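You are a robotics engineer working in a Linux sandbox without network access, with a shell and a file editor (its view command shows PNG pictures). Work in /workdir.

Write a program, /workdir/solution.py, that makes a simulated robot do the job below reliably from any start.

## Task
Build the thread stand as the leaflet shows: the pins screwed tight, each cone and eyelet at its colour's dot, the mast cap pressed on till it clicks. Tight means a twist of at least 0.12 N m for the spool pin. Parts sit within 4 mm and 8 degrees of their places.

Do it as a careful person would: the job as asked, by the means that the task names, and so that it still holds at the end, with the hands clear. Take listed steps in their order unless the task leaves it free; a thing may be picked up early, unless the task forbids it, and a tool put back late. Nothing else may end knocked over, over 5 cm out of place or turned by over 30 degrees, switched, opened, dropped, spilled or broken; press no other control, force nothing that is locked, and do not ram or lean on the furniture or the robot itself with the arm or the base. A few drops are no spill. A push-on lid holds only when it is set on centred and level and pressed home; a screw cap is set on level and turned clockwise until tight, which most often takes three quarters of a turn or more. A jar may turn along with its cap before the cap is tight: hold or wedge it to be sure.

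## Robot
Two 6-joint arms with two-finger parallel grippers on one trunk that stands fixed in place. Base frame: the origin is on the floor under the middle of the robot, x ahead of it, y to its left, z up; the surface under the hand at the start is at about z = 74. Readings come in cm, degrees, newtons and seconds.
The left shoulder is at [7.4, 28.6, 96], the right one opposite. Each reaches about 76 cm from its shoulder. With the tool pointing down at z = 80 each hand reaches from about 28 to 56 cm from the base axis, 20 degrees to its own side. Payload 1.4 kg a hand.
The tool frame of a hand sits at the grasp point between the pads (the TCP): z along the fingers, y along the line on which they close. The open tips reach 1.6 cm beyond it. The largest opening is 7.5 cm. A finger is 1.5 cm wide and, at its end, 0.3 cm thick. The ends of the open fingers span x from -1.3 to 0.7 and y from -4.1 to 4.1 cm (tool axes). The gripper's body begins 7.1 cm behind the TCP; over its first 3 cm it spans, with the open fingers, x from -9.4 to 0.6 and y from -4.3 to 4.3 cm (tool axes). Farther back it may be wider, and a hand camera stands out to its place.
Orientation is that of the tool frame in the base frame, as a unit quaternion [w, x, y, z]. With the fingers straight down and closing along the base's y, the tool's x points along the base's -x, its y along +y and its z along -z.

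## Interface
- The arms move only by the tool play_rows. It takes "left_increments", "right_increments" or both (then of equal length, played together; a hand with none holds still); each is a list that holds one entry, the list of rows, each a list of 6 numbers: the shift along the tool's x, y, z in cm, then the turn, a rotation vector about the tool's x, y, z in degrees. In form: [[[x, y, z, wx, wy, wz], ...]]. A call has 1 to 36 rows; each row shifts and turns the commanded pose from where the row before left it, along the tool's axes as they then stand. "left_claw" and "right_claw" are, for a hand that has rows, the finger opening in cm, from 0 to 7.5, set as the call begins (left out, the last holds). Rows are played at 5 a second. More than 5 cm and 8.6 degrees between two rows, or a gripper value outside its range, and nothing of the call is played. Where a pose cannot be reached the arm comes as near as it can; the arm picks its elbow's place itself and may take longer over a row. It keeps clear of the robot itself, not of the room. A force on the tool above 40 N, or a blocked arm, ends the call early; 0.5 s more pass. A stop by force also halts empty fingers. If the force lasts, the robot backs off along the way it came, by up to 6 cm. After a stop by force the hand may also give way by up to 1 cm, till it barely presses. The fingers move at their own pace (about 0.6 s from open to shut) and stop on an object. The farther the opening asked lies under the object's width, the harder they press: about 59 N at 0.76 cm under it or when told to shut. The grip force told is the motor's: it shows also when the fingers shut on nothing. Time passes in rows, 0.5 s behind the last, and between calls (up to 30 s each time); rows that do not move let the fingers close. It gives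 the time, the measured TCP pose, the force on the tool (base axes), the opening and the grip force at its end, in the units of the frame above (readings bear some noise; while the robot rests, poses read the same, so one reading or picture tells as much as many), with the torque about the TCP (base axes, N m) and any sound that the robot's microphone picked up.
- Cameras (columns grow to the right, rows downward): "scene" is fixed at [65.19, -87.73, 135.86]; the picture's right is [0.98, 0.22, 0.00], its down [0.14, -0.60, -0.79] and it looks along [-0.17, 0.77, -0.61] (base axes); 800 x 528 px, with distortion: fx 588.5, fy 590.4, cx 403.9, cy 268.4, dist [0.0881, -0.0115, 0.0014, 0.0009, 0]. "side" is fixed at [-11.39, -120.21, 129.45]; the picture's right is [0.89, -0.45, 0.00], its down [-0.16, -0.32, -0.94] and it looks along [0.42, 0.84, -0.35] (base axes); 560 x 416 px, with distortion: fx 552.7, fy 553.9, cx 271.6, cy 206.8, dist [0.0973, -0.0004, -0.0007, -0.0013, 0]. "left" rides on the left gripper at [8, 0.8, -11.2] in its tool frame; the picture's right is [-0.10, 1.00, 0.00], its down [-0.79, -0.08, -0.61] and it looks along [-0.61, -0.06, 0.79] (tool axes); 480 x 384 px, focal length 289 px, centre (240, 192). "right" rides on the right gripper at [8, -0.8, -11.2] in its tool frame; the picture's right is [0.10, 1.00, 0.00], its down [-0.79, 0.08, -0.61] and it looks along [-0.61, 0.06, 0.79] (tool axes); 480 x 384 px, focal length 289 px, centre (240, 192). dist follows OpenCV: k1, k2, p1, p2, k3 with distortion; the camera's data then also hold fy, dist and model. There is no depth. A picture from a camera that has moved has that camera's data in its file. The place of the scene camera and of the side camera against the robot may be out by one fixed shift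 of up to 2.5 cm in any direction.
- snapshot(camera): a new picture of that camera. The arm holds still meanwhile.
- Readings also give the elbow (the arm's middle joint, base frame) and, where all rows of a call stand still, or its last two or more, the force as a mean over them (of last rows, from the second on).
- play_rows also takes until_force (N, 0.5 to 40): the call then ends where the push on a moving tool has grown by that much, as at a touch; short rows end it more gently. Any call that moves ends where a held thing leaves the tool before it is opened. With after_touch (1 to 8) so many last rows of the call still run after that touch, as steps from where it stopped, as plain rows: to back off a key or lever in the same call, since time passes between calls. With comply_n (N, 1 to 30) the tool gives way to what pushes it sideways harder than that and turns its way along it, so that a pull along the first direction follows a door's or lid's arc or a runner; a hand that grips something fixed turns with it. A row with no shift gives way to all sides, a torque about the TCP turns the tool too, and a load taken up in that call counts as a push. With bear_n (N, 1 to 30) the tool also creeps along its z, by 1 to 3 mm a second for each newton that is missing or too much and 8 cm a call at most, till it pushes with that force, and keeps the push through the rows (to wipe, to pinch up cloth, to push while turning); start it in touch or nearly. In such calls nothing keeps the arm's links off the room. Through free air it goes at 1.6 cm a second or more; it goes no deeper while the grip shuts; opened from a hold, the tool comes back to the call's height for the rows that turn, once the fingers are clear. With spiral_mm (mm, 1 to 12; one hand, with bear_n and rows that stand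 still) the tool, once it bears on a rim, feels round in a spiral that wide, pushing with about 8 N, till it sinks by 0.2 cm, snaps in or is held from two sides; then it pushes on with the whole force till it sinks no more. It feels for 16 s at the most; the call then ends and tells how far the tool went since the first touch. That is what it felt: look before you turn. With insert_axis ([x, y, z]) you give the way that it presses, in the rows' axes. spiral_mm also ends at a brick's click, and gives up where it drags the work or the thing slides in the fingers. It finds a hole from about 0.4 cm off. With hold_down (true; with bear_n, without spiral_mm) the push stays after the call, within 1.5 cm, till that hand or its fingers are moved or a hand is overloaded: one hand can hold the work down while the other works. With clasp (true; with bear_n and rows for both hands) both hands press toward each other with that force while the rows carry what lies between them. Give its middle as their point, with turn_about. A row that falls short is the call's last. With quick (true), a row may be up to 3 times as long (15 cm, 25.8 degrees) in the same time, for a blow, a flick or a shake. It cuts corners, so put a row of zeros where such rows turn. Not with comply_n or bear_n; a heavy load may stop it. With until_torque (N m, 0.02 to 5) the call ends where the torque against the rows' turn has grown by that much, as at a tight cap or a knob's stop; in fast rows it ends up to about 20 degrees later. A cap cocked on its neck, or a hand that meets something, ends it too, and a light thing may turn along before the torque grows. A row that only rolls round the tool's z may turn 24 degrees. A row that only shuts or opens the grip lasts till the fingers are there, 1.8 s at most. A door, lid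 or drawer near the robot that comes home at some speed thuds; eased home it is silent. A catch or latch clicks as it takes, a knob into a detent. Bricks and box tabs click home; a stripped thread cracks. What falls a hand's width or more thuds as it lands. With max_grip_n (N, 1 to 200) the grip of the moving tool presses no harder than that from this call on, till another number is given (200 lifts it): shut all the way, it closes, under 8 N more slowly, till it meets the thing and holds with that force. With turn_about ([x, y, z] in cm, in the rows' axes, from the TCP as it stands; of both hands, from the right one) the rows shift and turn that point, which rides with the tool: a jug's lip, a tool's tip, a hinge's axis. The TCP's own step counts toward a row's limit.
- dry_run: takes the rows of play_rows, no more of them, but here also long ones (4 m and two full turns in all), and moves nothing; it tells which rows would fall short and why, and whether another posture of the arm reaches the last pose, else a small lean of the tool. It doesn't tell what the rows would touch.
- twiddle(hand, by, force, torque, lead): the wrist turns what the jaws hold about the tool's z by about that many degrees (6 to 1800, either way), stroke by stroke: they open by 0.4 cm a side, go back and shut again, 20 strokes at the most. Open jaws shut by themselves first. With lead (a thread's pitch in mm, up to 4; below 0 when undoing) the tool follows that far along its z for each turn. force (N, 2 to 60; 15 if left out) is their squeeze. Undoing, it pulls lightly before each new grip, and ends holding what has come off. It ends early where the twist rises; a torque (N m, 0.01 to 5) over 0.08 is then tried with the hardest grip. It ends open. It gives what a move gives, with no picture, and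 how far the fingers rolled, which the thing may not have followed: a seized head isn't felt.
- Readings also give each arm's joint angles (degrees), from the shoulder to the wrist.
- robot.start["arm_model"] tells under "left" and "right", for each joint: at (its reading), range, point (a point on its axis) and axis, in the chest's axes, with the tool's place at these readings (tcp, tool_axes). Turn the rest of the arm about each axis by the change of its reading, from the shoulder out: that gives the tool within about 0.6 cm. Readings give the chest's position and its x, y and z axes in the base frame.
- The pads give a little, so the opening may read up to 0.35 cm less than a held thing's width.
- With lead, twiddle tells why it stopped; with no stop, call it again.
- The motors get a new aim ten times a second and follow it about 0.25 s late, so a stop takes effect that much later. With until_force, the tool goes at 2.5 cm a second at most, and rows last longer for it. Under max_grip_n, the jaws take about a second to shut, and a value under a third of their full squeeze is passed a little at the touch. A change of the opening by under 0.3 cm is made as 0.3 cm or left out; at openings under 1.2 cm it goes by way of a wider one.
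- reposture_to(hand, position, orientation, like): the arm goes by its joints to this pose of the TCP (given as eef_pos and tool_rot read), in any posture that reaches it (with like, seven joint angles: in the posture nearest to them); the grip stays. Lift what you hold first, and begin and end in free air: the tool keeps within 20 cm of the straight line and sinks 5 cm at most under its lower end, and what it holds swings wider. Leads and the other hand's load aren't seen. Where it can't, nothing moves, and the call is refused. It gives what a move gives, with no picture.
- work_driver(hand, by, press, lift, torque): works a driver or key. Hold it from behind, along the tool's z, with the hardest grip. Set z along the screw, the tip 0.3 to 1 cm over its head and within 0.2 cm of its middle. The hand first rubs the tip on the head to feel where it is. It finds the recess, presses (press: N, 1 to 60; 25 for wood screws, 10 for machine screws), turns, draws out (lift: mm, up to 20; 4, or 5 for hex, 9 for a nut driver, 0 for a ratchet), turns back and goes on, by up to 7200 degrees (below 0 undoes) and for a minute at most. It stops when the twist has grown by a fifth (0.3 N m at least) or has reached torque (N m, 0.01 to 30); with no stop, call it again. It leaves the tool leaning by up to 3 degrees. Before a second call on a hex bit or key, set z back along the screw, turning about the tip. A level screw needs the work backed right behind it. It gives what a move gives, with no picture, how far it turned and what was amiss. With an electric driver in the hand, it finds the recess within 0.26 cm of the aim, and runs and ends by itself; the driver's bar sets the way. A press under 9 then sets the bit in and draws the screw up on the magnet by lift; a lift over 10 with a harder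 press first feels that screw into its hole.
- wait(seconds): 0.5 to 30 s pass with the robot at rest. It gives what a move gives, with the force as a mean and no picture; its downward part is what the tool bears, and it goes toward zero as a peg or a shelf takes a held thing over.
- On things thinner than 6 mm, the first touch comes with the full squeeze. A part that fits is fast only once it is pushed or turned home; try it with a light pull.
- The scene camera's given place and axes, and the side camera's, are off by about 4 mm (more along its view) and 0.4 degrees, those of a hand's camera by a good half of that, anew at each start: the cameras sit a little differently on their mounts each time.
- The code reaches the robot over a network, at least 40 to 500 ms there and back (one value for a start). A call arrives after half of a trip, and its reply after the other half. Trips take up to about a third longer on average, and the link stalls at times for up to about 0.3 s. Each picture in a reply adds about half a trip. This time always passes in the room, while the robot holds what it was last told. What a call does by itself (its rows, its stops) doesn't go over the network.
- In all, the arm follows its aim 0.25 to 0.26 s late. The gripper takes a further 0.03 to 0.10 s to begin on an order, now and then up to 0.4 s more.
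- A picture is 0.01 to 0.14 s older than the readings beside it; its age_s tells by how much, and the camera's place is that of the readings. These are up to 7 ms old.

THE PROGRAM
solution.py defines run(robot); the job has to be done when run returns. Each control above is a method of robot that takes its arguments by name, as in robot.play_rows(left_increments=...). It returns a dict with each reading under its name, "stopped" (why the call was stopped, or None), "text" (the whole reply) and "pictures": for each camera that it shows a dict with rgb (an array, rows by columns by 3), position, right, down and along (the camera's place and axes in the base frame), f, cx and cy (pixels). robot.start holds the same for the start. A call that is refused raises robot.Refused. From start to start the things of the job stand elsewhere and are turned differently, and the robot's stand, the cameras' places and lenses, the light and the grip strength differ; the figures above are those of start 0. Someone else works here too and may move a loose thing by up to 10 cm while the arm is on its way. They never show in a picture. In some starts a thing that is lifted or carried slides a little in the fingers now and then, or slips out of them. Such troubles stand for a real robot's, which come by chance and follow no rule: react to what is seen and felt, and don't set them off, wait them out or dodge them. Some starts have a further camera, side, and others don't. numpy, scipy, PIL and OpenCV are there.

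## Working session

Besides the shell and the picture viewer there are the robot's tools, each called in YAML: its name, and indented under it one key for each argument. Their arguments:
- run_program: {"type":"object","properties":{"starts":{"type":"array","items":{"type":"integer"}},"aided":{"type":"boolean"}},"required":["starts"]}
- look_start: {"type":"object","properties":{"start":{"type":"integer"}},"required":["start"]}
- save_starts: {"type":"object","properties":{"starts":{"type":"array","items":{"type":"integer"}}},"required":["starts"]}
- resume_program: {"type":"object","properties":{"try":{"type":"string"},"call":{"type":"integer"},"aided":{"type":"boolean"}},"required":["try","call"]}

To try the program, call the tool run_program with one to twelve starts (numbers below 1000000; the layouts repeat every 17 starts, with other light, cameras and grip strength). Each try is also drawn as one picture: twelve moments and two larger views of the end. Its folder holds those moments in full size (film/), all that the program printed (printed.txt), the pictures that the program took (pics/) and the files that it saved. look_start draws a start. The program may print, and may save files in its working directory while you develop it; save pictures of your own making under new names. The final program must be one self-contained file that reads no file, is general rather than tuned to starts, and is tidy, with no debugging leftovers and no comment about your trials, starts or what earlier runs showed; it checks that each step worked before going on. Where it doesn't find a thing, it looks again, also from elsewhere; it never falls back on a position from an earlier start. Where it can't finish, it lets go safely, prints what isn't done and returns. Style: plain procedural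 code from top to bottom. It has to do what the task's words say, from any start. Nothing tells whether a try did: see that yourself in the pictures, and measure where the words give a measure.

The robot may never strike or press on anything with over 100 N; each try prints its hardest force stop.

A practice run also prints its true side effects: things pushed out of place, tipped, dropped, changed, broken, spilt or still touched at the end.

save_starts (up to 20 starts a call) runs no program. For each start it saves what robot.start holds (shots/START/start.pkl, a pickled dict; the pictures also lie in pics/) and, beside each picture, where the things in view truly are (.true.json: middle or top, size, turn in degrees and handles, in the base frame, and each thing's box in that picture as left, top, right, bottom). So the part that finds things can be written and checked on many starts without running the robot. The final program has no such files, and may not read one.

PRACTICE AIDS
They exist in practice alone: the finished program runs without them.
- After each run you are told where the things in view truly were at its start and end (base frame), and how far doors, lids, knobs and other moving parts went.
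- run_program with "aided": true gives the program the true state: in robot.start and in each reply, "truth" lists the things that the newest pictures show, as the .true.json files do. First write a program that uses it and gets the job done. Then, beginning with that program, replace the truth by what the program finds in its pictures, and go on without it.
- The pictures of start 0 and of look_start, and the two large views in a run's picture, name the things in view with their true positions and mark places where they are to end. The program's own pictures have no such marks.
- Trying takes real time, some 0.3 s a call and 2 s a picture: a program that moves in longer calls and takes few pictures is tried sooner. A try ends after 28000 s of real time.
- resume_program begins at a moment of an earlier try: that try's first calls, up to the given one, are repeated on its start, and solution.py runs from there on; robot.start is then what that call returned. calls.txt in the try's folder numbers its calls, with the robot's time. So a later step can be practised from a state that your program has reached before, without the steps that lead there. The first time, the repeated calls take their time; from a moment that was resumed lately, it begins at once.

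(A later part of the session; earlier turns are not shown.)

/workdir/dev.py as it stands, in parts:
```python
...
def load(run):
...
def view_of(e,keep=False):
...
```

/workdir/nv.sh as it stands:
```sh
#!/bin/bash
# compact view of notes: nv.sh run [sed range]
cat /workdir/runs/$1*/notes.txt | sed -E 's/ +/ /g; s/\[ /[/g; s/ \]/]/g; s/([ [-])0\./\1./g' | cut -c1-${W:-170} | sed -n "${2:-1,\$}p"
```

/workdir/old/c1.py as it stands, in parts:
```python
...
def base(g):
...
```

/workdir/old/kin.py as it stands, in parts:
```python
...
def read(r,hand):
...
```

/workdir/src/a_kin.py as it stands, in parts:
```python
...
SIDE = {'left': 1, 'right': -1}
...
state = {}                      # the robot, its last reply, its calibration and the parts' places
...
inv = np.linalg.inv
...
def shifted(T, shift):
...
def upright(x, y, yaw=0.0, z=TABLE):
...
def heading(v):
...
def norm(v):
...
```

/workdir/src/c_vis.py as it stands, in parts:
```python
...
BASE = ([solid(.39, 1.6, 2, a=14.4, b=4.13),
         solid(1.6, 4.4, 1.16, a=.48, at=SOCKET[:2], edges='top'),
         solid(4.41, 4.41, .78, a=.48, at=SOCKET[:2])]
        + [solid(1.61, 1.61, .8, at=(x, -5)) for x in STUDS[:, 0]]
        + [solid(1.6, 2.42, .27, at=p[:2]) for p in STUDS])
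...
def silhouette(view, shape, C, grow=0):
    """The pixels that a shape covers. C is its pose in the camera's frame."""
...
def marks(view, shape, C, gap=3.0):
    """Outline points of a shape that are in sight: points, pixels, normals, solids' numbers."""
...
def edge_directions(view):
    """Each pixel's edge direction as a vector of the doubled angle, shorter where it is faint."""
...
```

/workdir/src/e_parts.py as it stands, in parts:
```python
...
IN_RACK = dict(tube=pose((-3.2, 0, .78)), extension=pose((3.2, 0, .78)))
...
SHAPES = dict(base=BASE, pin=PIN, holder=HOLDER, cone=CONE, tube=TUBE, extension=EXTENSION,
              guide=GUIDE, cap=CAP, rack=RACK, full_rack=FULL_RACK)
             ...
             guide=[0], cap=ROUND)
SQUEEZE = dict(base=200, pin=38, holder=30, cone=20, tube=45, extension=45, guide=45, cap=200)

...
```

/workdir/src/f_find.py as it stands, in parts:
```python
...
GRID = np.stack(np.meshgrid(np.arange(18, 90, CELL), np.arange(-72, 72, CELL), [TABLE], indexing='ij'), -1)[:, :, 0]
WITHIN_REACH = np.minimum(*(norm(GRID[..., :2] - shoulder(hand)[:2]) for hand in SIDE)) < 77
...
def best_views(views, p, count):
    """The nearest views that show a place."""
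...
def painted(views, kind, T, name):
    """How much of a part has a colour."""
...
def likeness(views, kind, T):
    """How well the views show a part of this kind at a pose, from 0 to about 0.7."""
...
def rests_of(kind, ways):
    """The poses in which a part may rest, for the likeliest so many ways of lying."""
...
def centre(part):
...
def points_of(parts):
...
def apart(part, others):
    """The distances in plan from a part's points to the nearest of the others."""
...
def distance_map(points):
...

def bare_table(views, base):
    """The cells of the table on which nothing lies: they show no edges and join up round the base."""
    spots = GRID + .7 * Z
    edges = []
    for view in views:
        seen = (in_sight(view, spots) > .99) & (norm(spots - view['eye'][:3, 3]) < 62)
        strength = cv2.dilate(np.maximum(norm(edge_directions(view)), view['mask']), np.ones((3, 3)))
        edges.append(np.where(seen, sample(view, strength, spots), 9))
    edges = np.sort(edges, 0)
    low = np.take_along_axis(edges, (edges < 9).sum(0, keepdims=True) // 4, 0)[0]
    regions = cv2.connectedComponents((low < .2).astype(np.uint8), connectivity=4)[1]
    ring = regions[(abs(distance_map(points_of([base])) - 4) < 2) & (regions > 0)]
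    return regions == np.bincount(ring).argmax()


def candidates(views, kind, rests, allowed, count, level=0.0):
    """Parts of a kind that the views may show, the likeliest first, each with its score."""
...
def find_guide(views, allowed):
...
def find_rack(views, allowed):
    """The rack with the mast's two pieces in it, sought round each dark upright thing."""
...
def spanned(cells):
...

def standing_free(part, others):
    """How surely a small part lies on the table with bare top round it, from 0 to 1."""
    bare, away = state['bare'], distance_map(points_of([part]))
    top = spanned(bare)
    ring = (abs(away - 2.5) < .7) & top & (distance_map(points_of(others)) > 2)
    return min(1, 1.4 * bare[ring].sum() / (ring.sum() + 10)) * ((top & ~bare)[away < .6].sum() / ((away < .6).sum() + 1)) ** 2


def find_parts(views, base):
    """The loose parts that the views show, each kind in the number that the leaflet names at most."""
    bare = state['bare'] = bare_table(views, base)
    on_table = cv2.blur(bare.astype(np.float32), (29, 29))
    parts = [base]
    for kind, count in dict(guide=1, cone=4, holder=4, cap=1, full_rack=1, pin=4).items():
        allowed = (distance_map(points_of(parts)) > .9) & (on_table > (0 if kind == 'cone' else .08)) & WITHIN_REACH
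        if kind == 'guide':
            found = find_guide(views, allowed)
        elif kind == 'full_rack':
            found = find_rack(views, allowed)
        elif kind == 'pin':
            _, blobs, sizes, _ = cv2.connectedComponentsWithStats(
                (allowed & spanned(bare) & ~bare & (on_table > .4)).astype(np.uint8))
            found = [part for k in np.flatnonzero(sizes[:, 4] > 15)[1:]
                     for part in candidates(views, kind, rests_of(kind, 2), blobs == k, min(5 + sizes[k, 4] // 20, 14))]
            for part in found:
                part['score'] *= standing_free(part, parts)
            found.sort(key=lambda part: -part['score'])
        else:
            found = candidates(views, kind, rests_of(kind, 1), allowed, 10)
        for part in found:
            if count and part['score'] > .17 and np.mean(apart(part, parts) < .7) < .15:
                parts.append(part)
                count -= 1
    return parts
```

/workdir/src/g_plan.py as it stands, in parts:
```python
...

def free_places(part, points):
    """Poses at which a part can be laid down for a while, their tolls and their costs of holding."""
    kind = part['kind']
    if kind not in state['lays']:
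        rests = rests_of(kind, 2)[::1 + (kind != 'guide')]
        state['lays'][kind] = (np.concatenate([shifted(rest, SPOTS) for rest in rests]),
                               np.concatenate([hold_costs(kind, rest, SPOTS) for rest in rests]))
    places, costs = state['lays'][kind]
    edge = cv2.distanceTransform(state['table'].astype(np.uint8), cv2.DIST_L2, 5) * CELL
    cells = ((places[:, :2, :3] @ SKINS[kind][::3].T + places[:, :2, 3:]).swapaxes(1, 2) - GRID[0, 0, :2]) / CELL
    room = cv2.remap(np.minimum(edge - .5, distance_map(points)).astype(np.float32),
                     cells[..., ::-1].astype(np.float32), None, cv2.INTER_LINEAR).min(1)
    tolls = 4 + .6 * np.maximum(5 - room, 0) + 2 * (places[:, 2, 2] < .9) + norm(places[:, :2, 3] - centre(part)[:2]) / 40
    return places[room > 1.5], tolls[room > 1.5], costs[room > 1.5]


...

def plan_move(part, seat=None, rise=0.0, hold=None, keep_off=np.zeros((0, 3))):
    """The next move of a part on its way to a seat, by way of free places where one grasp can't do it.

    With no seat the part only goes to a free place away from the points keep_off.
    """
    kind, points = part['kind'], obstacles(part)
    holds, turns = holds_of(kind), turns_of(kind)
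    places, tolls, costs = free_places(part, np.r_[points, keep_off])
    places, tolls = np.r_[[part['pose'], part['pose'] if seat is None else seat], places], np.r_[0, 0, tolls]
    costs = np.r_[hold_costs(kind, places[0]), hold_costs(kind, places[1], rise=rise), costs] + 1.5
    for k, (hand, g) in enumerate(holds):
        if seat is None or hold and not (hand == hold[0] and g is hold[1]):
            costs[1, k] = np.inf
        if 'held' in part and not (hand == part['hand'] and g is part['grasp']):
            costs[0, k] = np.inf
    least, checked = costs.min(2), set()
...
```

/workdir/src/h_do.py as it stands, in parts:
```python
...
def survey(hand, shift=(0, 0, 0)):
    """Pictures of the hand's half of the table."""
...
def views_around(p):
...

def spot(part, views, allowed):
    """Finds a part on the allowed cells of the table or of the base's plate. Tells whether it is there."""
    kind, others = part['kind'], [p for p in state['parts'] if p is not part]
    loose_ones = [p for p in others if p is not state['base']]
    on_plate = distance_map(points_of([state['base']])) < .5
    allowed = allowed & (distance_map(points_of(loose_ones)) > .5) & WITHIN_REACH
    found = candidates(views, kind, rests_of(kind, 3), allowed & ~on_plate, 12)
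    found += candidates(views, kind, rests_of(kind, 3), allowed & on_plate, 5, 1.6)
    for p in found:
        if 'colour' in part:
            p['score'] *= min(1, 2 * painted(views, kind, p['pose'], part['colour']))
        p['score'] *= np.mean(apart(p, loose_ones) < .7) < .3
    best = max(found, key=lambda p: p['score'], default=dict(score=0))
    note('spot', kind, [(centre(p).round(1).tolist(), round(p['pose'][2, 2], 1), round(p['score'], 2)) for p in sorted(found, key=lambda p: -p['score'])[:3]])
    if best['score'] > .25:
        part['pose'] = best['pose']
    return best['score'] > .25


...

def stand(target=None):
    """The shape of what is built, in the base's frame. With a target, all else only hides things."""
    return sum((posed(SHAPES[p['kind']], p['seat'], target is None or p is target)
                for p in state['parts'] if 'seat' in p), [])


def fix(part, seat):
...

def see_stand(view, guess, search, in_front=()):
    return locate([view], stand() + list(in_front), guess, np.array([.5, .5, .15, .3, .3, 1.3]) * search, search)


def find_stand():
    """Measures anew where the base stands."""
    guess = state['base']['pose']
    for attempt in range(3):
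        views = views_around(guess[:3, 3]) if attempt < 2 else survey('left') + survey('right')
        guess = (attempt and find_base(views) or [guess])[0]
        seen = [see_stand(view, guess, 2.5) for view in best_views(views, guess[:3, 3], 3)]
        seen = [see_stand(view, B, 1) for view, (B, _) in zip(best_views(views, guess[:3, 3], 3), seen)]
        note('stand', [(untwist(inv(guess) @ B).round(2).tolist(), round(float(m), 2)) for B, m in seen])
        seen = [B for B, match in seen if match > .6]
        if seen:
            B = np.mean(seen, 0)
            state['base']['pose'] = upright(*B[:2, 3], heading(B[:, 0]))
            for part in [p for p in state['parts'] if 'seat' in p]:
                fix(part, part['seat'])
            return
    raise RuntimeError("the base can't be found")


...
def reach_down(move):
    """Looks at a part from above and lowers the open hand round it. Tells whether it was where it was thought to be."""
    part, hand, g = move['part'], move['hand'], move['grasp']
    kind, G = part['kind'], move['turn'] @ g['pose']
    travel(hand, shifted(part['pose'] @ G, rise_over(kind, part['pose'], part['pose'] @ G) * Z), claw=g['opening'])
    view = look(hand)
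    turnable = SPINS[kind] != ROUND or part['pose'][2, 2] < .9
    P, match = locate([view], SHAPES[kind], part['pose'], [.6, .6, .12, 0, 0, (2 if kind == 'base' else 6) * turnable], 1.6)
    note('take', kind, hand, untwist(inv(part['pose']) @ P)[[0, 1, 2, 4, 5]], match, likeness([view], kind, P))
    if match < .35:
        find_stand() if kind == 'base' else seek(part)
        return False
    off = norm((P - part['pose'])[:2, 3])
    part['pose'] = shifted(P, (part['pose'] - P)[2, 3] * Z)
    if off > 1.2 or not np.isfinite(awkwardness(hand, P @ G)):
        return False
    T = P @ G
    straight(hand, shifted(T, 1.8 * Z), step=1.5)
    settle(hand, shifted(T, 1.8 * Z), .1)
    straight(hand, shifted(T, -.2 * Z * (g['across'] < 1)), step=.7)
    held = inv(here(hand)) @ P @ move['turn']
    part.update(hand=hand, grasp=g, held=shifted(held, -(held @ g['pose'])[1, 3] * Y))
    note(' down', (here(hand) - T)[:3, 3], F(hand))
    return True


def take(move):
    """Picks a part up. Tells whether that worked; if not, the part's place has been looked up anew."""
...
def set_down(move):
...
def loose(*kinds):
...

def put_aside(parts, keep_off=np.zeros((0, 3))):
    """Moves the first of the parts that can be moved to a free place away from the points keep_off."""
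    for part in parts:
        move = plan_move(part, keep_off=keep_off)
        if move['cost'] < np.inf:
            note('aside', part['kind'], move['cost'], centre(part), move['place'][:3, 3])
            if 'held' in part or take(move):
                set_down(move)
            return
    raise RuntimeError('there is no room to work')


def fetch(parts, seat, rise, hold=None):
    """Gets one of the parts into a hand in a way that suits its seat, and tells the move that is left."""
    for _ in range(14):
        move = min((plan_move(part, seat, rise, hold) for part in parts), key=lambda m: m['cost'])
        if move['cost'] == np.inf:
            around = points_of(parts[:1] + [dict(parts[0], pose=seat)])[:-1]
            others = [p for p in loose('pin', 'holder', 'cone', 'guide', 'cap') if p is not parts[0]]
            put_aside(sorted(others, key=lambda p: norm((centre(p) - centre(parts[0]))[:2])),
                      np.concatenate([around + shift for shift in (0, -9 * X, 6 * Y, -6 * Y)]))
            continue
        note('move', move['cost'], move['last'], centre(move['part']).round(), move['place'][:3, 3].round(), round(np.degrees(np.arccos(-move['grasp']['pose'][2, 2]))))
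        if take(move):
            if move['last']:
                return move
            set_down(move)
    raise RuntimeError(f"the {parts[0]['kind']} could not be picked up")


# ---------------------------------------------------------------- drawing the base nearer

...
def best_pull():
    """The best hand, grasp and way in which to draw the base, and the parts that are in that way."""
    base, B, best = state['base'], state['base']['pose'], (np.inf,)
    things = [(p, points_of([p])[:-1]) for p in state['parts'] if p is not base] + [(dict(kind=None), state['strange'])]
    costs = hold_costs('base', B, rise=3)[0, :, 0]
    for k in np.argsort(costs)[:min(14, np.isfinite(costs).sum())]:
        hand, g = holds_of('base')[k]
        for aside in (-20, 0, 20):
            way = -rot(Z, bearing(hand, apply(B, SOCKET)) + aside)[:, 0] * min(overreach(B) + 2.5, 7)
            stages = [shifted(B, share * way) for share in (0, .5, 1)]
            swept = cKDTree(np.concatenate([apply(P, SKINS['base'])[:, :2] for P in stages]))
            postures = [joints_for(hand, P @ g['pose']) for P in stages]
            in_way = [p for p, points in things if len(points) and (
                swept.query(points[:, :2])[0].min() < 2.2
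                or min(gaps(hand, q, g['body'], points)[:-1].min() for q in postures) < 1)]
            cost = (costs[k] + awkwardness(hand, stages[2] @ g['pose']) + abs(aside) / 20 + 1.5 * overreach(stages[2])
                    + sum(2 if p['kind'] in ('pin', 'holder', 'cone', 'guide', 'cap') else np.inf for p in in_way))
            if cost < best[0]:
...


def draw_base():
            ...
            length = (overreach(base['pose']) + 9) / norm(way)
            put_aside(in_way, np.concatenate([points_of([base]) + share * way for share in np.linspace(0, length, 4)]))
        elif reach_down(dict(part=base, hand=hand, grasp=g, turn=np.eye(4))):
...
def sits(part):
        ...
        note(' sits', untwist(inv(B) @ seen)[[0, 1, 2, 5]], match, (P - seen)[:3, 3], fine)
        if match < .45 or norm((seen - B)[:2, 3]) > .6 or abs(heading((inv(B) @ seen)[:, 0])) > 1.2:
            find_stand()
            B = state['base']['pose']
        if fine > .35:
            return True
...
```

```bash
cd /workdir; W=200 ./nv.sh 032 | head -150
```

```text
pull -.41 right 3.25 [-5.11 -2.18 -.] ['pin'] 3.06
aside pin 8.69 [42.16 -8.06 74.78] [61.33 32.53 75.25]
 [0 reach_down t=80]
take pin left [-.09 -.01 .01 -4.13 .51] .68 .49
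 down [-.13 .13 -.08] F=[-2 1 4] M=[.03, .08, .06] w=2.4 g=0
 [1 look_in_hand t=91]
 held [.09 . .04 .01 -.54 .04] .76
 set [.04 -.17 -.15] F=[-3 1 2] M=[.02, .04, -.03] w=0.48 g=40
pull -2.41 right 3.25 [-5.11 -2.18 -.] [] 3.06
 [2 reach_down t=107]
take base right [.05 -.08 -. -. -.12] .81 .67
 down [-.17 -.08 -.04] F=[-3 -1 2] M=[.02, .09, .01] w=5.01 g=0
 lifted [-.27 .11 .9] F=[-8 -5 -17] M=[.23, .25, .08] w=3.3 g=59
 pulled [-5. -1.84 1.37] F=[10 6 -17] M=[-.36, .08, .54] w=3.3 g=59
stand [([.42, .32, -.06, .19, -.09, 5.19], .88), ([.39, .21, -.03, -.19, .16, 4.89], .88)]
DONE base t=125.0 real=99 (array([.03, -.01, .]), 76.0, 0)
stroke right 30.00 65 55 -20
move 15.31 False [58. 32. 75.] [44. 4. 74.] 52
 [5 reach_down t=137]
take pin left [-.03 -.04 -.02 . -.03] .60 .43
 down [.03 .09 -.1] F=[-6 0 6] M=[-.01, -.07, .1] w=2.37 g=0
 [6 look_in_hand t=150]
 held [.05 -. .06 .04 -.41 .03] .70
 set [.16 .2 -.27] F=[-2 0 0] M=[.04, .06, .0] w=0.48 g=36
move 6.27 True [44. 4. 78.] [56. -1. 76.] 30
 [7 reach_down t=168]
take pin right [.32 -.25 .01 . -.] .80 .42
 down [-.02 . -.01] F=[0 0 1] M=[-.03, .02, .03] w=3.99 g=0
 [8 look_in_hand t=178]
 held [-.04 .04 . .19 .03 -.26] .86
 target [.02 .02 .04] .84 [.02 .01 .04] .85
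 on [-.18 .03 .58] F=[6 1 6] M=[-.08, -.04, .01] w=2.07 g=35
 turn [-.18 .14 .55] F=[-10 -8 3] M=[.1, .01, .09] w=2.07 g=35
 pull [-.59 .28 1.03] F=[10 7 -12] M=[.12, -.07, -.03] w=2.07 g=35
 felt 2125.00 [-.47 .17 -.] [2, 10, 11, 11, 10, 5, 8, 8, 4, 8, 9, 5, 6, 7, 10, 9, 7, 7, 7, 4, 8, 9, 6, 9, 5, 7, -1, 12, 12, 6, 11, 5, 5, 5, 9, 11, 8, 11, 8, 9, 8, 10, 8, 8, 6, 6, 10, 4, 6, 4, 9, 10, 8
 sits [.05 .35 .03 1.16] .82 [-.01 .03 .05] .76
DONE pin t=461.8 real=465 (array([-.46, .02, .12]), 85.0, 0)
stroke right 20.00 110 30 -60
move 14.86 False [52. 12. 75.] [44. 4. 74.] 52
 [10 reach_down t=474]
take pin left [.02 -.03 .3 1.14 -.14] .63 .48
 down [-.06 -.08 -.03] F=[0 0 1] M=[.0, .04, -.02] w=2.37 g=0
 [11 look_in_hand t=490]
 held [.02 . .02 .02 -.15 .04] .92
 set [.01 .05 -.05] F=[0 0 2] M=[.13, .0, -.01] w=0.48 g=36
move 5.11 True [44. 4. 78.] [54. -8. 76.] 20
 [12 reach_down t=507]
take pin right [-.02 -.34 .01 . -.] .71 .40
 down [-.06 .05 -.] F=[1 0 2] M=[-.04, .06, .06] w=3.99 g=0
 [13 look_in_hand t=518]
 held [. .05 -. .33 .34 -.23] .94
 target [-.38 .07 .01] .76 [-.38 .07 .] .84
 on [.02 -.05 .57] F=[4 1 8] M=[-.15, .08, -.05] w=2.07 g=36
 turn [-.01 .03 .55] F=[-6 -4 3] M=[-.13, .23, .07] w=2.07 g=36
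 pull [.04 .01 .87] F=[-11 -5 -13] M=[.06, -.14, .03] w=2.07 g=35
 felt 2096.67 [-.01 .11 -.] [5, 5, 3, 9, 8, 5, 8, 9, 6, 7, 1, 8, 6, 9, 7, 7, 7, 6, 9, 7, 10, 10, 11, 9, 7, 7, 8, 10, 8, 6, 6, 7, 4, 9, 9, 4, 8, 8, 7, 7, 9, 10, 7, 22, 42] F=[8 2 0] M=[-.01, .04, .42] 
 sits [.02 .34 .01 1.09] .82 [.02 -.03 .07] .75
DONE pin t=718.9 real=746 (array([-.29, -.01, .12]), 60.0, 0)
stroke right 10.00 130 15 -100
move 16.18 False [36. 25. 75.] [44. . 74.] 60
 [15 reach_down t=730]
take pin left [-.48 . .11 1.43 -.18] .28 .14
spot pin [([23.0, 22.1, 74.8], np.float64(-.1), np.float64(0.25)), ([35.6, 22.9, 74.8], np.float64(-.1), np.float64(0.24)), ([23.4, 27.6, 74.8], np.float64(-.1), np.float64(0.23))]
spot pin [([82.2, -29.9, 74.8], np.float64(-.1), np.float64(0.43)), ([81.8, -40.5, 74.8], np.float64(-.1), np.float64(0.39)), ([50.1, -28.1, 74.8], np.float64(-.1), np.float64(0.3))]
move 20.24 False [41. 14. 75.] [43. -4. 75.] 137
 [34 reach_down t=805]
take pin right [.23 .01 -.01 .32 -.04] .55 .33
 down [.13 -.05 -.15] F=[-3 -1 6] M=[-.1, .05, .01] w=2.4 g=0
 [35 look_in_hand t=815]
 held [.06 .02 .01 .21 -.28 .32] .63
 set [.03 -.03 -.04] F=[-5 -3 2] M=[-.04, -.07, -.08] w=0.48 g=36
move 11.20 False [44. -. 75.] [44. . 74.] 66
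 [36 reach_down t=832]
take pin left [-.02 .09 .22 . .12] .38 .41
 down [-.08 -.04 .08] F=[-1 0 3] M=[.08, -.06, .04] w=2.4 g=0
 [37 look_in_hand t=847]
 held [.04 .03 .06 -.24 .14 .15] .70
 set [.1 .01 -.03] F=[0 -1 -1] M=[.03, .02, .01] w=0.51 g=36
move 4.04 True [44. . 78.] [53. -16. 76.] 10
 [38 reach_down t=866]
take pin right [.57 .04 . -. .] .65 .41
 down [.05 .06 .12] F=[-2 -2 1] M=[-.03, .02, -.04] w=3.99 g=0
 [39 look_in_hand t=878]
 held [-. .05 .01 .07 .5 -.04] .88
 target [-.21 .12 -.02] .71 [-.21 .11 -.02] .76
 on [-.07 . .59] F=[-6 -1 4] M=[.04, -.06, .0] w=2.1 g=34
 turn [.08 -.1 .58] F=[9 1 3] M=[-.11, .2, .06] w=2.1 g=34
 pull [-.02 -.06 .9] F=[-11 -4 -18] M=[.14, -.08, .04] w=2.1 g=34
 felt 2070.00 [.01 -.17 .01] [0, 7, 5, 6, -1, 8, 8, 9, 8, 4, 7, 6, 7, 7, 6, 9, -1, 9, 7, 7, 7, 6, 4, 4, 10, 5, 8, 7, 7, 10, 9, 9, 7, 12, 10, 5, 5, 5, 9, 6, 8, 11, 30, 44] F=[10 3 0] M=[-.06, -.07, .44
 sits [-.02 .35 -.03 1.17] .84 [. .01 .05] .69
DONE pin t=1055.8 real=1090 (array([-.21, -.03, .12]), 149.0, 0)
stroke right 10.00 120 5 -110
aside cone 5.74 [61.71 -34.24 79.5] [48.5 -40.5 74.]
 [41 reach_down t=1062]
take cone right [-.08 .25 .07 -. -.] .88 .60
 down [.01 .03 .17] F=[0 1 2] M=[-.02, .08, -.01] w=6.18 g=0
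 [42 look_in_hand t=1075]
 held [-.02 .04 -.03 -.02 .68 .03] .78
 set [.03 .03 -.07] F=[-2 1 2] M=[.01, .05, .02] w=4.59 g=16
aside cone 5.99 [57.66 -42.84 79.5] [44. 9. 74.]
 [43 reach_down t=1082]
take cone right [-.04 -.08 . -. .] .85 .61
 down [-.02 .1 .24] F=[3 0 1] M=[.02, .08, -.03] w=6.27 g=0
 [44 look_in_hand t=1098]
 held [-.03 .06 -.06 .01 .62 -.06] .83
 set [.09 -.13 -.01] F=[3 3 1] M=[-.12, .08, -.03] w=4.56 g=18
aside cone 8.10 [60.21 -53.19 79.5] [39.5 18. 74.]
 [45 reach_down t=1110]
take cone right [.08 .19 .04 -. -.] .87 .61
 down [-.06 .05 .03] F=[0 -2 2] M=[.01, .02, -.02] w=6.27 g=0
 [46 look_in_hand t=1126]
 held [-.09 .07 -.04 .19 1.06 -.25] .91
 set [.22 .04 -.] F=[2 3 3] M=[-.13, .12, .01] w=4.62 g=15
aside cone 4.77 [48.5 -40.5 79.5] [48.5 -40.5 74.]
 [47 reach_down t=1139]
take cone right [-.01 .05 -.06 -. .] .88 .63
 down [-.02 .01 .07] F=[1 0 3] M=[-.02, .09, -.02] w=6.33 g=0
 [48 look_in_hand t=1146]
 held [.01 .05 -.03 .02 .55 -.05] .77
 set [.01 -.02 -.05] F=[0 -1 1] M=[.01, .04, .0] w=4.59 g=18
aside cone 4.77 [48.5 -40.5 79.5] [48.5 -40.5 74.]
 [49 reach_down t=1154]
take cone right [-.04 .14 -.03 -. -.] .86 .63
 down [-.09 .01 .] F=[0 0 3] M=[.0, .07, .0] w=6.3 g=0
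 [50 look_in_hand t=1162]
 held [-.06 .06 .04 .28 .64 -.35] .90
 set [.02 -.03 .04] F=[-4 1 1] M=[.01, .01, -.01] w=4.62 g=17
aside cone 4.77 [48.5 -40.5 79.5] [48.5 -40.5 74.]
 [51 reach_down t=1170]
take cone right [-.12 .01 -.05 -. .] .87 .64
 down [-.04 .04 .1] F=[0 0 2] M=[.02, .06, .05] w=6.3 g=0
 [52 look_in_hand t=1178]
 held [.02 .05 -.07 .03 .19 -.06] .81
 set [.2 .02 -.04] F=[-1 1 2] M=[.04, .06, -.01] w=4.59 g=17
aside cone 4.77 [48.5 -40.5 79.5] [48.5 -40.5 74.]
 [53 reach_down t=1186]
take cone right [.14 .07 -.02 . -.] .87 .64
 down [.01 -. .09] F=[1 0 3] M=[.03, .0, .02] w=6.3 g=0
 [54 look_in_hand t=1194]
 held [-. .05 .04 -.03 .34 -.01] .84
 set [.08 -.02 .01] F=[0 0 1] M=[.05, .0, .0] w=4.59 g=16
aside cone 4.77 [48.5 -40.5 79.5] [48.5 -40.5 74.]
 [55 reach_down t=1201]
take cone right [.09 -.04 -.04 . -.] .85 .63
 down [-.02 -.06 .01] F=[1 0 2] M=[-.01, .08, .0] w=6.3 g=0
 [56 look_in_hand t=1209]
 held [-.04 .05 .01 .01 .67 -.03] .86
 set [.06 -.05 -.04] F=[-1 0 2] M=[.02, .03, .02] w=4.62 g=16
aside cone 4.77 [48.5 -40.5 79.5] [48.5 -40.5 74.]
 [57 reach_down t=1217]
```

```bash
cd /workdir && cat ov.py && python3 ov.py 032 "[15,16,17,18]" 1.4 2 && W=200 ./nv.sh 032 | tail -22 | head -12
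```

```text
from dev import *
def ov(run,idx,s=2,cols=2,crop=None):
    L=load(run); ims=[]
    for i in idx:
        e=L[i]; v=view_of(e); T=true_tool(v['hand'],v['q'])
        ims.append(draw(v,[(SHAPES[p['kind']],inv(v['eye'])@(T@p['held'] if 'held' in p else p['pose'])) for p in e['parts'] if norm((T@p['held'] if 'held' in p else p['pose'])[:3,3]-T[:3,3])<25],s,crop or (60,0,420,250)))
    mont(ims,'v/a.png',cols,1,[f"{i} {L[i]['tag']}" for i in idx])
if __name__=='__main__': ov(sys.argv[1],eval(sys.argv[2]),*[eval(a) for a in sys.argv[3:]])
 [67 reach_down t=1295]
take cone right [.02 .1 -.06 -. .] .88 .63
 down [. -.11 -.03] F=[3 0 -1] M=[-.03, .02, -.04] w=6.03 g=0
 [68 look_in_hand t=1302]
 held [-.16 .04 .07 -.03 .23 .01] .78
 set [.09 -.04 -.03] F=[-1 0 2] M=[-.01, .03, .02] w=4.62 g=17
Traceback (most recent call last):
 File "solution.py", line 1771, in guarded
 try: fn()
 ~~^^
 File "solution.py", line 1783, in job
 build()
```

View /workdir/v/a.png

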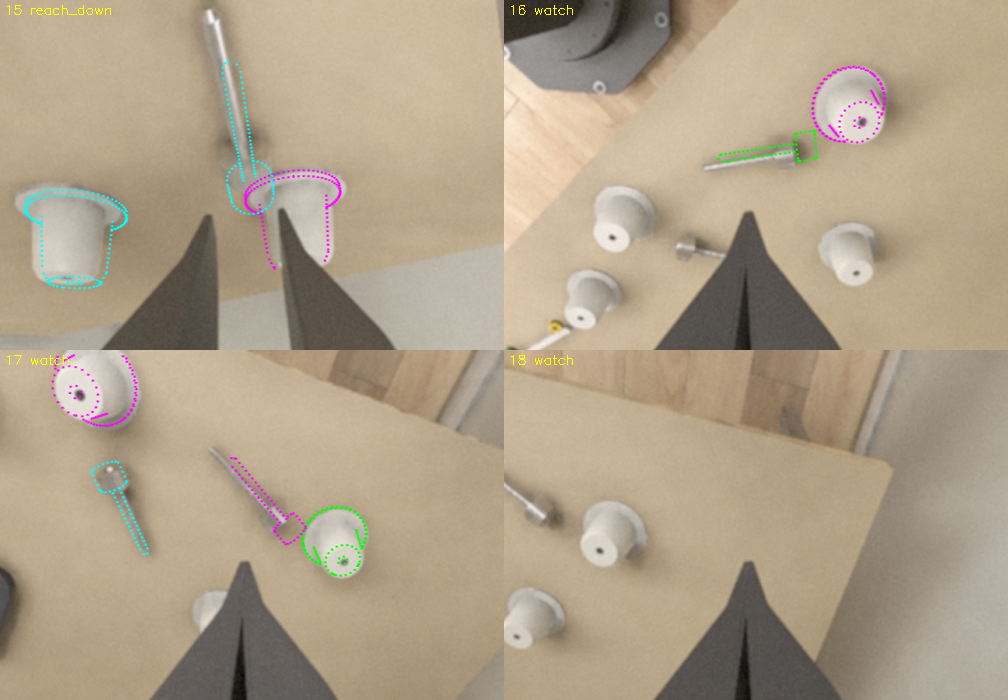

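```bash
cd /workdir && cat dev.py | head -70; ls *.py; ls shots | tr '\n' ' '; cat p4.py 2>/dev/null | head -40
```

```text
import sys,pickle,glob
for f in sorted(glob.glob('/workdir/src/[a-w]_*.py')): exec(compile(open(f).read(),f,'exec'))
np.set_printoptions(precision=2,suppress=True,linewidth=160)
from mont import mont
from scipy.spatial import cKDTree
def load(run):
    L=[]
    with open(glob.glob(f'/workdir/runs/{run}*/log.pkl')[0],'rb') as f:
        while True:
            try: e=pickle.load(f)
            except EOFError: break
            L+= e if isinstance(e,list) else [e]
    return L
def setup(e):
    state.update(reply=e['r'],mount=e['mount']); state['arm']={h:arm_model(h,e['error'][h]) for h in SIDE}
def view_of(e,keep=False):
    if not keep: setup(e)
    return make_view(e['cam'],e['pic'],e['r'][e['cam']+'_width'])
def draw(view,items,s=3,crop=None,gamma=0.7,gap=4.):
    im=(255*(view['rgb'][:,:,::-1]/255.)**gamma).astype(np.uint8); im=cv2.resize(im,None,fx=s,fy=s,interpolation=cv2.INTER_CUBIC)
    for k,(shape,C) in enumerate(items):
        P,uv,n,K=marks(view,shape,C,gap=gap)
        for u in uv: cv2.circle(im,tuple(np.round((u+.5)*s*16-8).astype(int)),int(5+3*s),[(255,0,255),(0,255,0),(255,255,0)][k%3],-1,cv2.LINE_AA,4)
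    if crop: im=im[int(crop[1]*s):int(crop[3]*s),int(crop[0]*s):int(crop[2]*s)]
    return im
def around(view,C,p=(0,0,0),w=60,h=None):
    u=pixel(view,apply(C,p)); h=h or w; u=np.clip(u,[w,h],[480-w,384-h]); return (u[0]-w,u[1]-h,u[0]+w,u[1]+h)
def shapefit(fn,g0,views,reaches=(4,3,2,1.5),gs=0.3,ps=(1,1,1,3,3,3)):
    """views: list of (view,C). returns params and refined C's"""
    g0=np.array(g0,float); ng=len(g0); x=np.r_[g0,np.zeros(6*len(views))]
    F=(lambda g,p:fn(g,p)) if fn.__code__.co_argcount==2 else (lambda g,p:fn(g))
    for reach in reaches:
        E=[]
        for j,(pic,C) in enumerate(views):
            P,uv,n,K=marks(pic,F(x[:ng],pic),C@twist(x[ng+6*j:][:6]),gap=2.)
            d,st=find_edges(pic,uv,n,reach); ok=st>0.03; E.append(((uv+d[:,None]*n)[ok],n[ok],np.minimum(st[ok]/.12,1),K[ok]))
        def one(g,d,j):
            pic,C=views[j]; p=dict(pic); p['mask']=np.zeros_like(pic['mask'])
            P,uv,n,K=marks(p,F(g,p),C@twist(d),gap=.7); e,ne,w,Ke=E[j]
            i=cKDTree(np.c_[uv,K*100]).query(np.c_[e,Ke*100])[1]; m=n[i]*np.sign((n[i]*ne).sum(1))[:,None]
            return ((e-uv[i])*m).sum(1)
        for it in range(3):
            H=np.diag(1/np.r_[np.ones(ng)*gs,np.tile(ps,len(views))]**2); b=-H@(x-np.r_[g0,np.zeros(6*len(views))]); rs=[]
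            for j in range(len(views)):
                idx=np.r_[np.arange(ng),ng+6*j+np.arange(6)]; y=x[idx]; r=one(y[:ng],y[ng:],j); J=[]
                for k in range(len(y)):
                    h=.02 if k<ng+3 else .1; y2=y.copy(); y2[k]+=h; J.append(np.clip((one(y2[:ng],y2[ng:],j)-r)/h,-60,60))
                J=np.array(J).T; w=E[j][2]/(1+(r/(reach/4))**2)
                H[np.ix_(idx,idx)]+=J.T@(J*w[:,None]); b[idx]-=J.T@(w*r); rs.append(np.median(abs(r)))
            x=x+np.linalg.solve(H,b)
    print('g',x[:ng],'med res',np.array(rs))
    return x[:ng],[C@twist(x[ng+6*j:][:6]) for j,(p,C) in enumerate(views)]
def survey_of(run):
    L=load(run); st=pickle.load(open(glob.glob(f'/workdir/runs/{run}*/cal.pkl')[0],'rb')); state.update(st); state['reply']=L[-1]['r']
    if 'error' in st: state['arm']={h:arm_model(h,st['error'][h]) for h in SIDE}
    return [view_of(e,True) for e in L if e['tag'] in('survey','cal')],L
def truth_parts(truth):
    P=[]
    for t in truth:
        n=t['name'].split()[-1]; x,y,z=t['centre']
        P.append(dict(kind=n,pose=pose((x,y,z),rot(Z,t['yaw'])@rot(Y,t['tilt']))@pose((0,.4*(n=='guide'),-t['size'][2]/2))))
    return P
dev.py
f1.py
f10.py
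f2.py
f3.py
f4.py
f5.py
f6.py
f7.py
f8.py
f9.py
lay.py
lay2.py
m1.py
m2.py
mont.py
ov.py
p1.py
p2.py
p3.py
p4.py
p5.py
q1.py
q10.py
q11.py
q12.py
q13.py
q14.py
q15.py
q2.py
q3.py
q4.py
q5.py
q6.py
q7.py
q8.py
q9.py
showlog.py
solution.py
0 1 10 11 12 13 14 15 16 2 3 4 5 6 7 8 9 from p2 import *
load_s(25); p=[p for p in loose('cone') if p['colour']=='yellow'][0]
c=hold_costs('cone',p['pose'])[0]; H=holds_of('cone'); tu=turns_of('cone')
for i in np.argsort(c.ravel())[:6]:
    k,sp=np.unravel_index(i,c.shape); h,g=H[k]; T=p['pose']@tu[sp]@g['pose']
    for pts in (obstacles(p),obstacles(p)[:-len(state['strange'])]): print(h,round(c[k,sp],1),np.degrees(np.arccos(-T[2,2])).round(),gaps(h,joints_for(h,T),g['body'],pts).round(1))
```

```bash
cd /workdir && cat f10.py; cat p2.py | head -12; python3 - <<'E'
from dev import *
import json
for n in range(17,34):
    st=pickle.load(open(f'v/s{n}.pkl','rb'))
    L=load(f'02[156]_start{n}')
    tr={}
    for e in L:
        for t in e['truth'] or []:
            tr[(t['name'],round(t['centre'][0]),round(t['centre'][1]))]=t
    out=[]
    for p in st['parts']:
        c=[t for t in tr.values() if t['name'].split()[-1]==p['kind']]
        if not c: continue
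        d=min(norm(np.array(t['centre'][:2])-centre(p)[:2]) for t in c)
        if d>.9: out.append((p['kind'],round(d,1)))
    print(n,out)
E
```

```text
from dev import *
import dev
_c=candidates
def candidates(*a):
    global last; last=_c(*a); return last
dev.candidates=candidates
for s in (17,18,19,24):
    V,L=survey_of(f'021_start{s}'); P=truth_parts(state['truth0']); F=find_parts(V,dict(kind='base',pose=state['base']))
    for p in [p for p in P if p['kind']=='pin']:
        if min(norm(p['pose'][:3,3]-c['pose'][:3,3]) for c in F)>1:
            W=best_views(V,centre(p),6); c=min(last,key=lambda c:norm(p['pose'][:3,3]-c['pose'][:3,3]))
            print(s,centre(p),len(W),round(likeness(W,'pin',p['pose']),2),round(standing_free(p,[f for f in F if f['kind']!='pin']),2),round(apart(p,F),1),'cand',untwist(inv(p['pose'])@c['pose']),round(c['score'],2))
from dev import *
import time
def note(*a): pass
def load_s(s):
    state.clear(); state.update(pickle.load(open(f'v/s{s}.pkl','rb'))); state['lays']={}
    state['base']=state['parts'][0]
def dry(show=True):
    B=state['base']['pose']; out=[]
    for kind,seats in SEATS.items():
        row=[]
        for i,seat in enumerate(seats):
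            parts=[p for p in loose(kind) if p.get('colour',COLOURS[i])==COLOURS[i]]; P=B@pose(seat); hold=None; extra=''
17 [('pin', np.float64(1.8))]
18 []
19 []
20 []
21 []
22 []
23 []
24 []
25 []
26 []
27 []
28 []
29 []
30 []
31 []
32 []
33 []
```

```bash
cd /workdir && mkdir -p old/src5 && cp src/[a-x]_*.py old/src5/ && python3 - <<'E'
import re
p='src/f_find.py'; s=open(p).read()
s=s.replace('''def bare_table(views, base):
    """The cells of the table on which nothing lies: they show no edges and join up round the base."""''','''def bare_table(views, seed):
    """The cells of the table on which nothing lies: they show no edges and join up with the seed's cells."""''')
s=s.replace('''    ring = regions[(abs(distance_map(points_of([base])) - 4) < 2) & (regions > 0)]
    return regions == np.bincount(ring).argmax()''','''    return regions == 1 + np.bincount(regions[seed], minlength=2)[1:].argmax()''')
s=s.replace('''def standing_free(part, others):
    """How surely a small part lies on the table with bare top round it, from 0 to 1."""
    bare, away = state['bare'], distance_map(points_of([part]))
    top = spanned(bare)
''','''def standing_free(part, others, bare):
    """How surely a small part lies on the table with bare top round it, from 0 to 1."""
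    away, top = distance_map(points_of([part])), spanned(bare)
''')
s=s.replace("bare = state['bare'] = bare_table(views, base)","bare = state['bare'] = bare_table(views, abs(distance_map(points_of([base])) - 4) < 2)")
s=s.replace("standing_free(part, parts)","standing_free(part, parts, bare)")
open(p,'w').write(s)

p='src/h_do.py'; s=open(p).read()
a=s.index('def spot(part'); b=s.index('def stand(target')
s=s[:a]+'''def racked():
    return [p for p in loose('rack', *IN_RACK) if p['pose'][2, 2] > .9 and 'held' not in p]


def spot(part, views, allowed):
    """Finds a part on the allowed cells of the table or of the base's plate. Tells whether it is there."""
    kind, others = part['kind'], [p for p in state['parts'] if p is not part and p is not state['base']]
    on_plate = distance_map(points_of([state['base']])) < .5
    top = (state['table'] | state['bare']) & WITHIN_REACH
    free = allowed & top & (distance_map(points_of(others)) > .5)
    found = candidates(views, kind, rests_of(kind, 3), free & ~on_plate, 14)
    if kind == 'pin':
        bare = bare_table(views, state['bare'])
        for p in found:
            p['score'] *= standing_free(p, others + [state['base']], bare)
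    found += [dict(p, score=.7 * p['score']) for p in candidates(views, kind, rests_of(kind, 3), free & on_plate, 5, 1.6)]
    for p in found:
        if 'colour' in part:
            p['score'] *= min(1, 2 * painted(views, kind, p['pose'], part['colour']))
        p['score'] *= (np.mean(apart(p, others) < .7) < .3) * top[distance_map(points_of([p])) < .6].mean() ** 3
    if kind in IN_RACK:
        for rack in find_rack(views, allowed & top)[:1]:
            P = rack['pose'] @ IN_RACK[kind]
            found.append(dict(kind=kind, pose=P, rack=rack['pose'], score=likeness(best_views(views, P[:3, 3], 6), kind, P)))
    for p in found:
        p['score'] *= .6 ** sum(norm(centre(p) - place) < 1 for place in part.get('missed', []))
    best = max(found, key=lambda p: p['score'], default=dict(score=0))
    note('spot', kind, [(centre(p).round(1).tolist(), round(float(p['pose'][2, 2]), 1), round(float(p['score']), 2)) for p in sorted(found, key=lambda p: -p['score'])[:3]])
    if best['score'] < .17:
        return False
    for p in racked() if 'rack' in best else []:
        p['pose'] = best['rack'] @ IN_RACK.get(p['kind'], np.eye(4))
    part.update(pose=best['pose'], spotted=True)
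    return True


def seek(part):
    """Looks for a part that is not where it was thought to be: near by, and then everywhere."""
    views = views_around(centre(part))
    if spot(part, views, norm((GRID - centre(part))[..., :2]) < 14):
        return
    for shift in ((0, 0, 0), (5, -8, 0)):
        views += [view for hand in SIDE for view in survey(hand, shift)]
        if spot(part, views, WITHIN_REACH):
            return
    raise RuntimeError(f"the {part['kind']} can't be found")


'''+s[b:]
s=s.replace('''    if match < .35:
        find_stand() if kind == 'base' else seek(part)
        return False
    off = norm((P - part['pose'])[:2, 3])
''','''    off = norm((P - part['pose'])[:2, 3])
    if match < (.24 if part.pop('spotted', False) and off < .6 else .35):
        part.setdefault('missed', []).append(centre(part))
        find_stand() if kind == 'base' else seek(part)
        return False
''')
s=s.replace('''    part.update(hand=hand, grasp=g, held=shifted(held, -(held @ g['pose'])[1, 3] * Y))''','''    part.update(hand=hand, grasp=g, held=shifted(held, -(held @ g['pose'])[1, 3] * Y), missed=[])''')
a=s.index('def fetch(parts'); b=s.index('# ---------------------------------------------------------------- drawing the base')
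s=s[:a]+'''def make_room(part, seat):
    """Clears away a neighbour of a part that can't be got at, or of its seat."""
    ends = [part, dict(part, pose=seat)]
    near = sorted((p for p in loose(*MOVABLE) if p is not part), key=lambda p: apart(p, ends).min())
    put_aside([p for p in near if apart(p, ends).min() < 12], points_of(ends)[:-1], 12)


def fetch(parts, seat, rise, hold=None):
    """Gets one of the parts into a hand in a way that suits its seat, and tells the move that is left."""
    doubtful = list(parts)
    for _ in range(16):
        move = min((plan_move(part, seat, rise, hold) for part in parts), key=lambda m: m['cost'])
        if move['cost'] == np.inf:
            seek(doubtful.pop()) if doubtful else make_room(parts[0], seat)
            continue
        note('move', move['cost'], move['last'], centre(move['part']).round(), move['place'][:3, 3].round(), round(np.degrees(np.arccos(-move['grasp']['pose'][2, 2]))))
        if take(move):
            if move['last']:
                return move
            set_down(move)
    raise RuntimeError(f"the {parts[0]['kind']} could not be picked up")


'''+s[b:]
s=s.replace('''def put_aside(parts, keep_off=np.zeros((0, 3))):
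    """Moves the first of the parts that can be moved to a free place away from the points keep_off."""
    for part in parts:
        move = plan_move(part, keep_off=keep_off)''','''def put_aside(parts, keep_off=np.zeros((0, 3)), by=0):
    """Moves the first of the parts that can be moved to a free place, clear by so much of the points keep_off."""
    for part in parts:
        move = plan_move(part, shunned=distance_map(np.r_[keep_off, [[0, 0, 0]]]) < by)''')
s=s.replace('''np.concatenate([points_of([base]) + share * way for share in np.linspace(0, length, 4)]))''','''np.concatenate([points_of([base]) + share * way for share in np.linspace(0, length, 4)]), 1)''')
s=s.replace("p['kind'] in ('pin', 'holder', 'cone', 'guide', 'cap')","p['kind'] in MOVABLE")
s=s.replace('''        if match < .45 or norm((seen - B)[:2, 3]) > .6 or abs(heading((inv(B) @ seen)[:, 0])) > 1.2:
            find_stand()
            B = state['base']['pose']
''','''        if match < .45 or norm((seen - B)[:2, 3]) > .6:
            find_stand()
        elif match > .7 and abs(heading((inv(B) @ seen)[:, 0])) > .6:
            move_stand(seen)
        B = state['base']['pose']
''')
s=s.replace('''        if seen:
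            B = np.mean(seen, 0)
            state['base']['pose'] = upright(*B[:2, 3], heading(B[:, 0]))
            for part in [p for p in state['parts'] if 'seat' in p]:
                fix(part, part['seat'])
            return
''','''        if seen:
            return move_stand(np.mean(seen, 0))
''')
s=s.replace('''def see_stand(view''','''def move_stand(B):
    state['base']['pose'] = upright(*B[:2, 3], heading(B[:, 0]))
    for part in [p for p in state['parts'] if 'seat' in p]:
        fix(part, part['seat'])


def see_stand(view''')
open(p,'w').write(s)

p='src/g_plan.py'; s=open(p).read()
s=s.replace('''def free_places(part, points):''','''def free_places(part, points, shunned):''')
s=s.replace("edge = cv2.distanceTransform(state['table'].astype(np.uint8)","edge = cv2.distanceTransform((state['table'] & ~shunned).astype(np.uint8)")
s=s.replace("hold=None, keep_off=np.zeros((0, 3))):","hold=None, shunned=np.False_):")
s=s.replace("With no seat the part only goes to a free place away from the points keep_off.","With no seat the part only goes to a free place outside the shunned cells of the table.")
s=s.replace("free_places(part, np.r_[points, keep_off])","free_places(part, points, shunned)")
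open(p,'w').write(s)

p='src/e_parts.py'; s=open(p).read()
s=s.replace("SQUEEZE = dict(","MOVABLE = ('pin', 'holder', 'cone', 'guide', 'cap')\nSQUEEZE = dict(")
open(p,'w').write(s)
E
cat > q16.py <<'E'
from dev import *
import dev,time
def note(*a): print(*a)
L=load('032'); st=pickle.load(open('runs/032_start17/s718.9.pkl','rb')); state.update(st); state['base']=state['parts'][0]
part=min(loose('pin'),key=lambda p:norm(centre(p)[:2]-[36,25]))
V=[view_of(e) for e in L[16:34]]
t=time.time(); P=part['pose'].copy()
print(spot(part,V[:2],norm((GRID - centre(part))[..., :2]) < 14),time.time()-t); part['pose']=P
print(spot(part,V,WITHIN_REACH),time.time()-t)
for kind in ('holder','cone','tube','extension','guide','cap'):
    part=loose(kind)[0]; print(centre(part)); t=time.time(); print(spot(part,V[2:],WITHIN_REACH),time.time()-t)
E
python3 q16.py
```

```text
Traceback (most recent call last):
  File "/workdir/q16.py", line 8, in <module>
    print(spot(part,V[:2],norm((GRID - centre(part))[..., :2]) < 14),time.time()-t); part['pose']=P
          ~~~~^^^^^^^^^^^^^^^^^^^^^^^^^^^^^^^^^^^^^^^^^^^^^^^^^^^^^^
  File "/workdir/src/h_do.py", line 60, in spot
    note('spot', kind, [(centre(p).round(1).tolist(), round(float(p['pose'][2, 2]), 1), round(float(p['score']), 2)) for p in sorted(found, key=lambda p: -p['score'])[:3]])
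    ^^^^
NameError: name 'note' is not defined. Did you mean: 'None'?
```

```bash
cd /workdir && sed -i 's/^def note(\*a): print(\*a)/dev.note=print/' q16.py && python3 q16.py
```

```text
spot pin [([35.6, 22.9, 74.8], -0.1, 0.22), ([35.7, 29.0, 74.8], -0.1, 0.06), ([36.0, 25.1, 74.8], -0.1, 0.06)]
True 2.4378836154937744
spot pin [([50.1, -28.1, 74.8], -0.1, 0.29), ([54.4, 3.9, 74.8], -0.1, 0.28), ([44.0, -22.7, 74.8], -0.1, 0.26)]
True 41.043304443359375
[35.78  0.71 76.19]
spot holder [([35.7, 0.8, 76.2], 1.0, 0.53), ([41.2, -19.0, 76.1], -0.3, 0.13), ([51.0, 1.4, 77.7], -0.3, 0.09)]
True 48.08563733100891
[ 57.66 -42.84  79.5 ]
spot cone [([57.5, -42.8, 79.5], 1.0, 0.66), ([59.0, -45.7, 76.4], -0.1, 0.28), ([58.4, -45.6, 76.4], -0.1, 0.24)]
True 76.88637447357178
[ 35.58 -39.69  81.03]
spot tube [([35.5, -39.7, 81.0], 1.0, 0.43), ([56.0, 2.6, 74.7], -0.0, 0.32), ([56.0, 2.6, 74.7], 0.0, 0.3)]
True 61.727843284606934
[ 35.59 -46.06  81.08]
spot extension [([35.6, -46.1, 81.1], 1.0, 0.58), ([56.7, 2.8, 74.7], 0.0, 0.28), ([56.1, 3.0, 74.7], 0.0, 0.27)]
True 87.2771372795105
[ 35.34 -18.72  74.7 ]
spot guide [([46.5, -9.6, 74.7], 1.0, 0.38), ([46.0, -11.6, 74.7], 1.0, 0.37), ([46.7, -8.5, 74.7], 1.0, 0.37)]
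True 152.76117205619812
[ 46.14 -32.45  74.72]
spot cap [([46.1, -32.4, 74.7], 1.0, 0.73), ([45.9, -32.4, 75.1], -1.0, 0.71), ([45.9, -32.5, 74.9], -0.0, 0.68)]
True 22.64958691596985
```

```bash
cd /workdir && python3 - <<'E'
p='src/h_do.py'; s=open(p).read()
a=s.index('def spot(part'); b=s.index("    for p in found:\n        if 'colour' in part")
s=s[:a]+'''def without(view, parts):
    """A view in which the edges of the base and of the given parts are wiped out."""
    known = np.zeros(view['mask'].shape, np.uint8)
    for u, v in marks(view, BASE, inv(view['eye']) @ state['base']['pose'])[1].astype(int):
        cv2.circle(known, (u, v), 4, 1, -1)
    for p in parts:
        known |= silhouette(view, SHAPES[p['kind']], inv(view['eye']) @ p['pose'], 3)
    return dict(view, directions=edge_directions(view) * (known == 0)[..., None])


def spot(part, views, allowed):
    """Finds a part on the allowed cells of the table or of the base's plate. Tells whether it is there."""
    kind, others = part['kind'], [p for p in state['parts'] if p is not part and p is not state['base']]
    bare, wiped = bare_table(views, state['bare']), [without(view, others) for view in views]
    on_plate = distance_map(points_of([state['base']])) < .5
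    top = (state['table'] | state['bare']) & WITHIN_REACH
    free = allowed & top & (distance_map(points_of(others)) > .5)
    if kind == 'guide':
        found = find_guide(wiped, top & ~on_plate & (distance_map(points_of(others)) > .5))
    else:
        taken = cv2.dilate((~bare).astype(np.uint8), np.ones((3, 3))) > 0
        found = candidates(wiped, kind, rests_of(kind, 3), free & taken & ~on_plate, 14)
        for p in found if kind == 'pin' else []:
            p['score'] *= standing_free(p, others + [state['base']], bare)
        found += candidates(wiped, kind, rests_of(kind, 3), free & on_plate, 5, 1.6)
'''+s[b:]
open(p,'w').write(s)
E
python3 q16.py
```

```text
spot pin [([35.6, 22.9, 74.8], -0.1, 0.22), ([35.5, 22.4, 74.8], -0.1, 0.08), ([24.4, 24.1, 77.9], 1.0, 0.06)]
True 1.3510377407073975
spot pin [([35.5, 22.9, 74.8], -0.1, 0.23), ([44.6, -21.2, 76.4], -0.1, 0.2), ([46.0, -18.4, 76.4], -0.1, 0.18)]
True 16.04987931251526
[35.78  0.71 76.19]
spot holder [([35.7, 0.8, 76.2], 1.0, 0.53), ([34.3, 0.5, 76.2], -1.0, 0.32), ([36.0, 0.4, 76.1], -0.3, 0.24)]
True 17.007664442062378
[ 57.66 -42.84  79.5 ]
spot cone [([57.5, -42.8, 79.5], 1.0, 0.66), ([59.0, -45.7, 76.4], -0.1, 0.28), ([58.4, -45.6, 76.4], -0.1, 0.23)]
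True 18.476645708084106
[ 35.58 -39.69  81.03]
spot tube [([35.5, -39.7, 81.0], 1.0, 0.43), ([20.4, 1.0, 74.7], 0.0, 0.17), ([46.0, -15.4, 76.3], -0.0, 0.15)]
True 28.353612184524536
[ 35.59 -46.06  81.08]
spot extension [([35.6, -46.1, 81.1], 1.0, 0.58), ([55.1, 4.2, 76.3], -0.0, 0.14), ([55.5, 4.1, 76.3], -0.0, 0.13)]
True 24.312864542007446
[ 35.34 -18.72  74.7 ]
spot guide [([35.4, -18.7, 74.7], 1.0, 0.57)]
True 3.4322240352630615
[ 46.14 -32.45  74.72]
spot cap [([46.1, -32.4, 74.7], 1.0, 0.73), ([45.9, -32.4, 75.1], -1.0, 0.71), ([45.9, -32.4, 74.9], -0.0, 0.66)]
True 7.652338743209839
```

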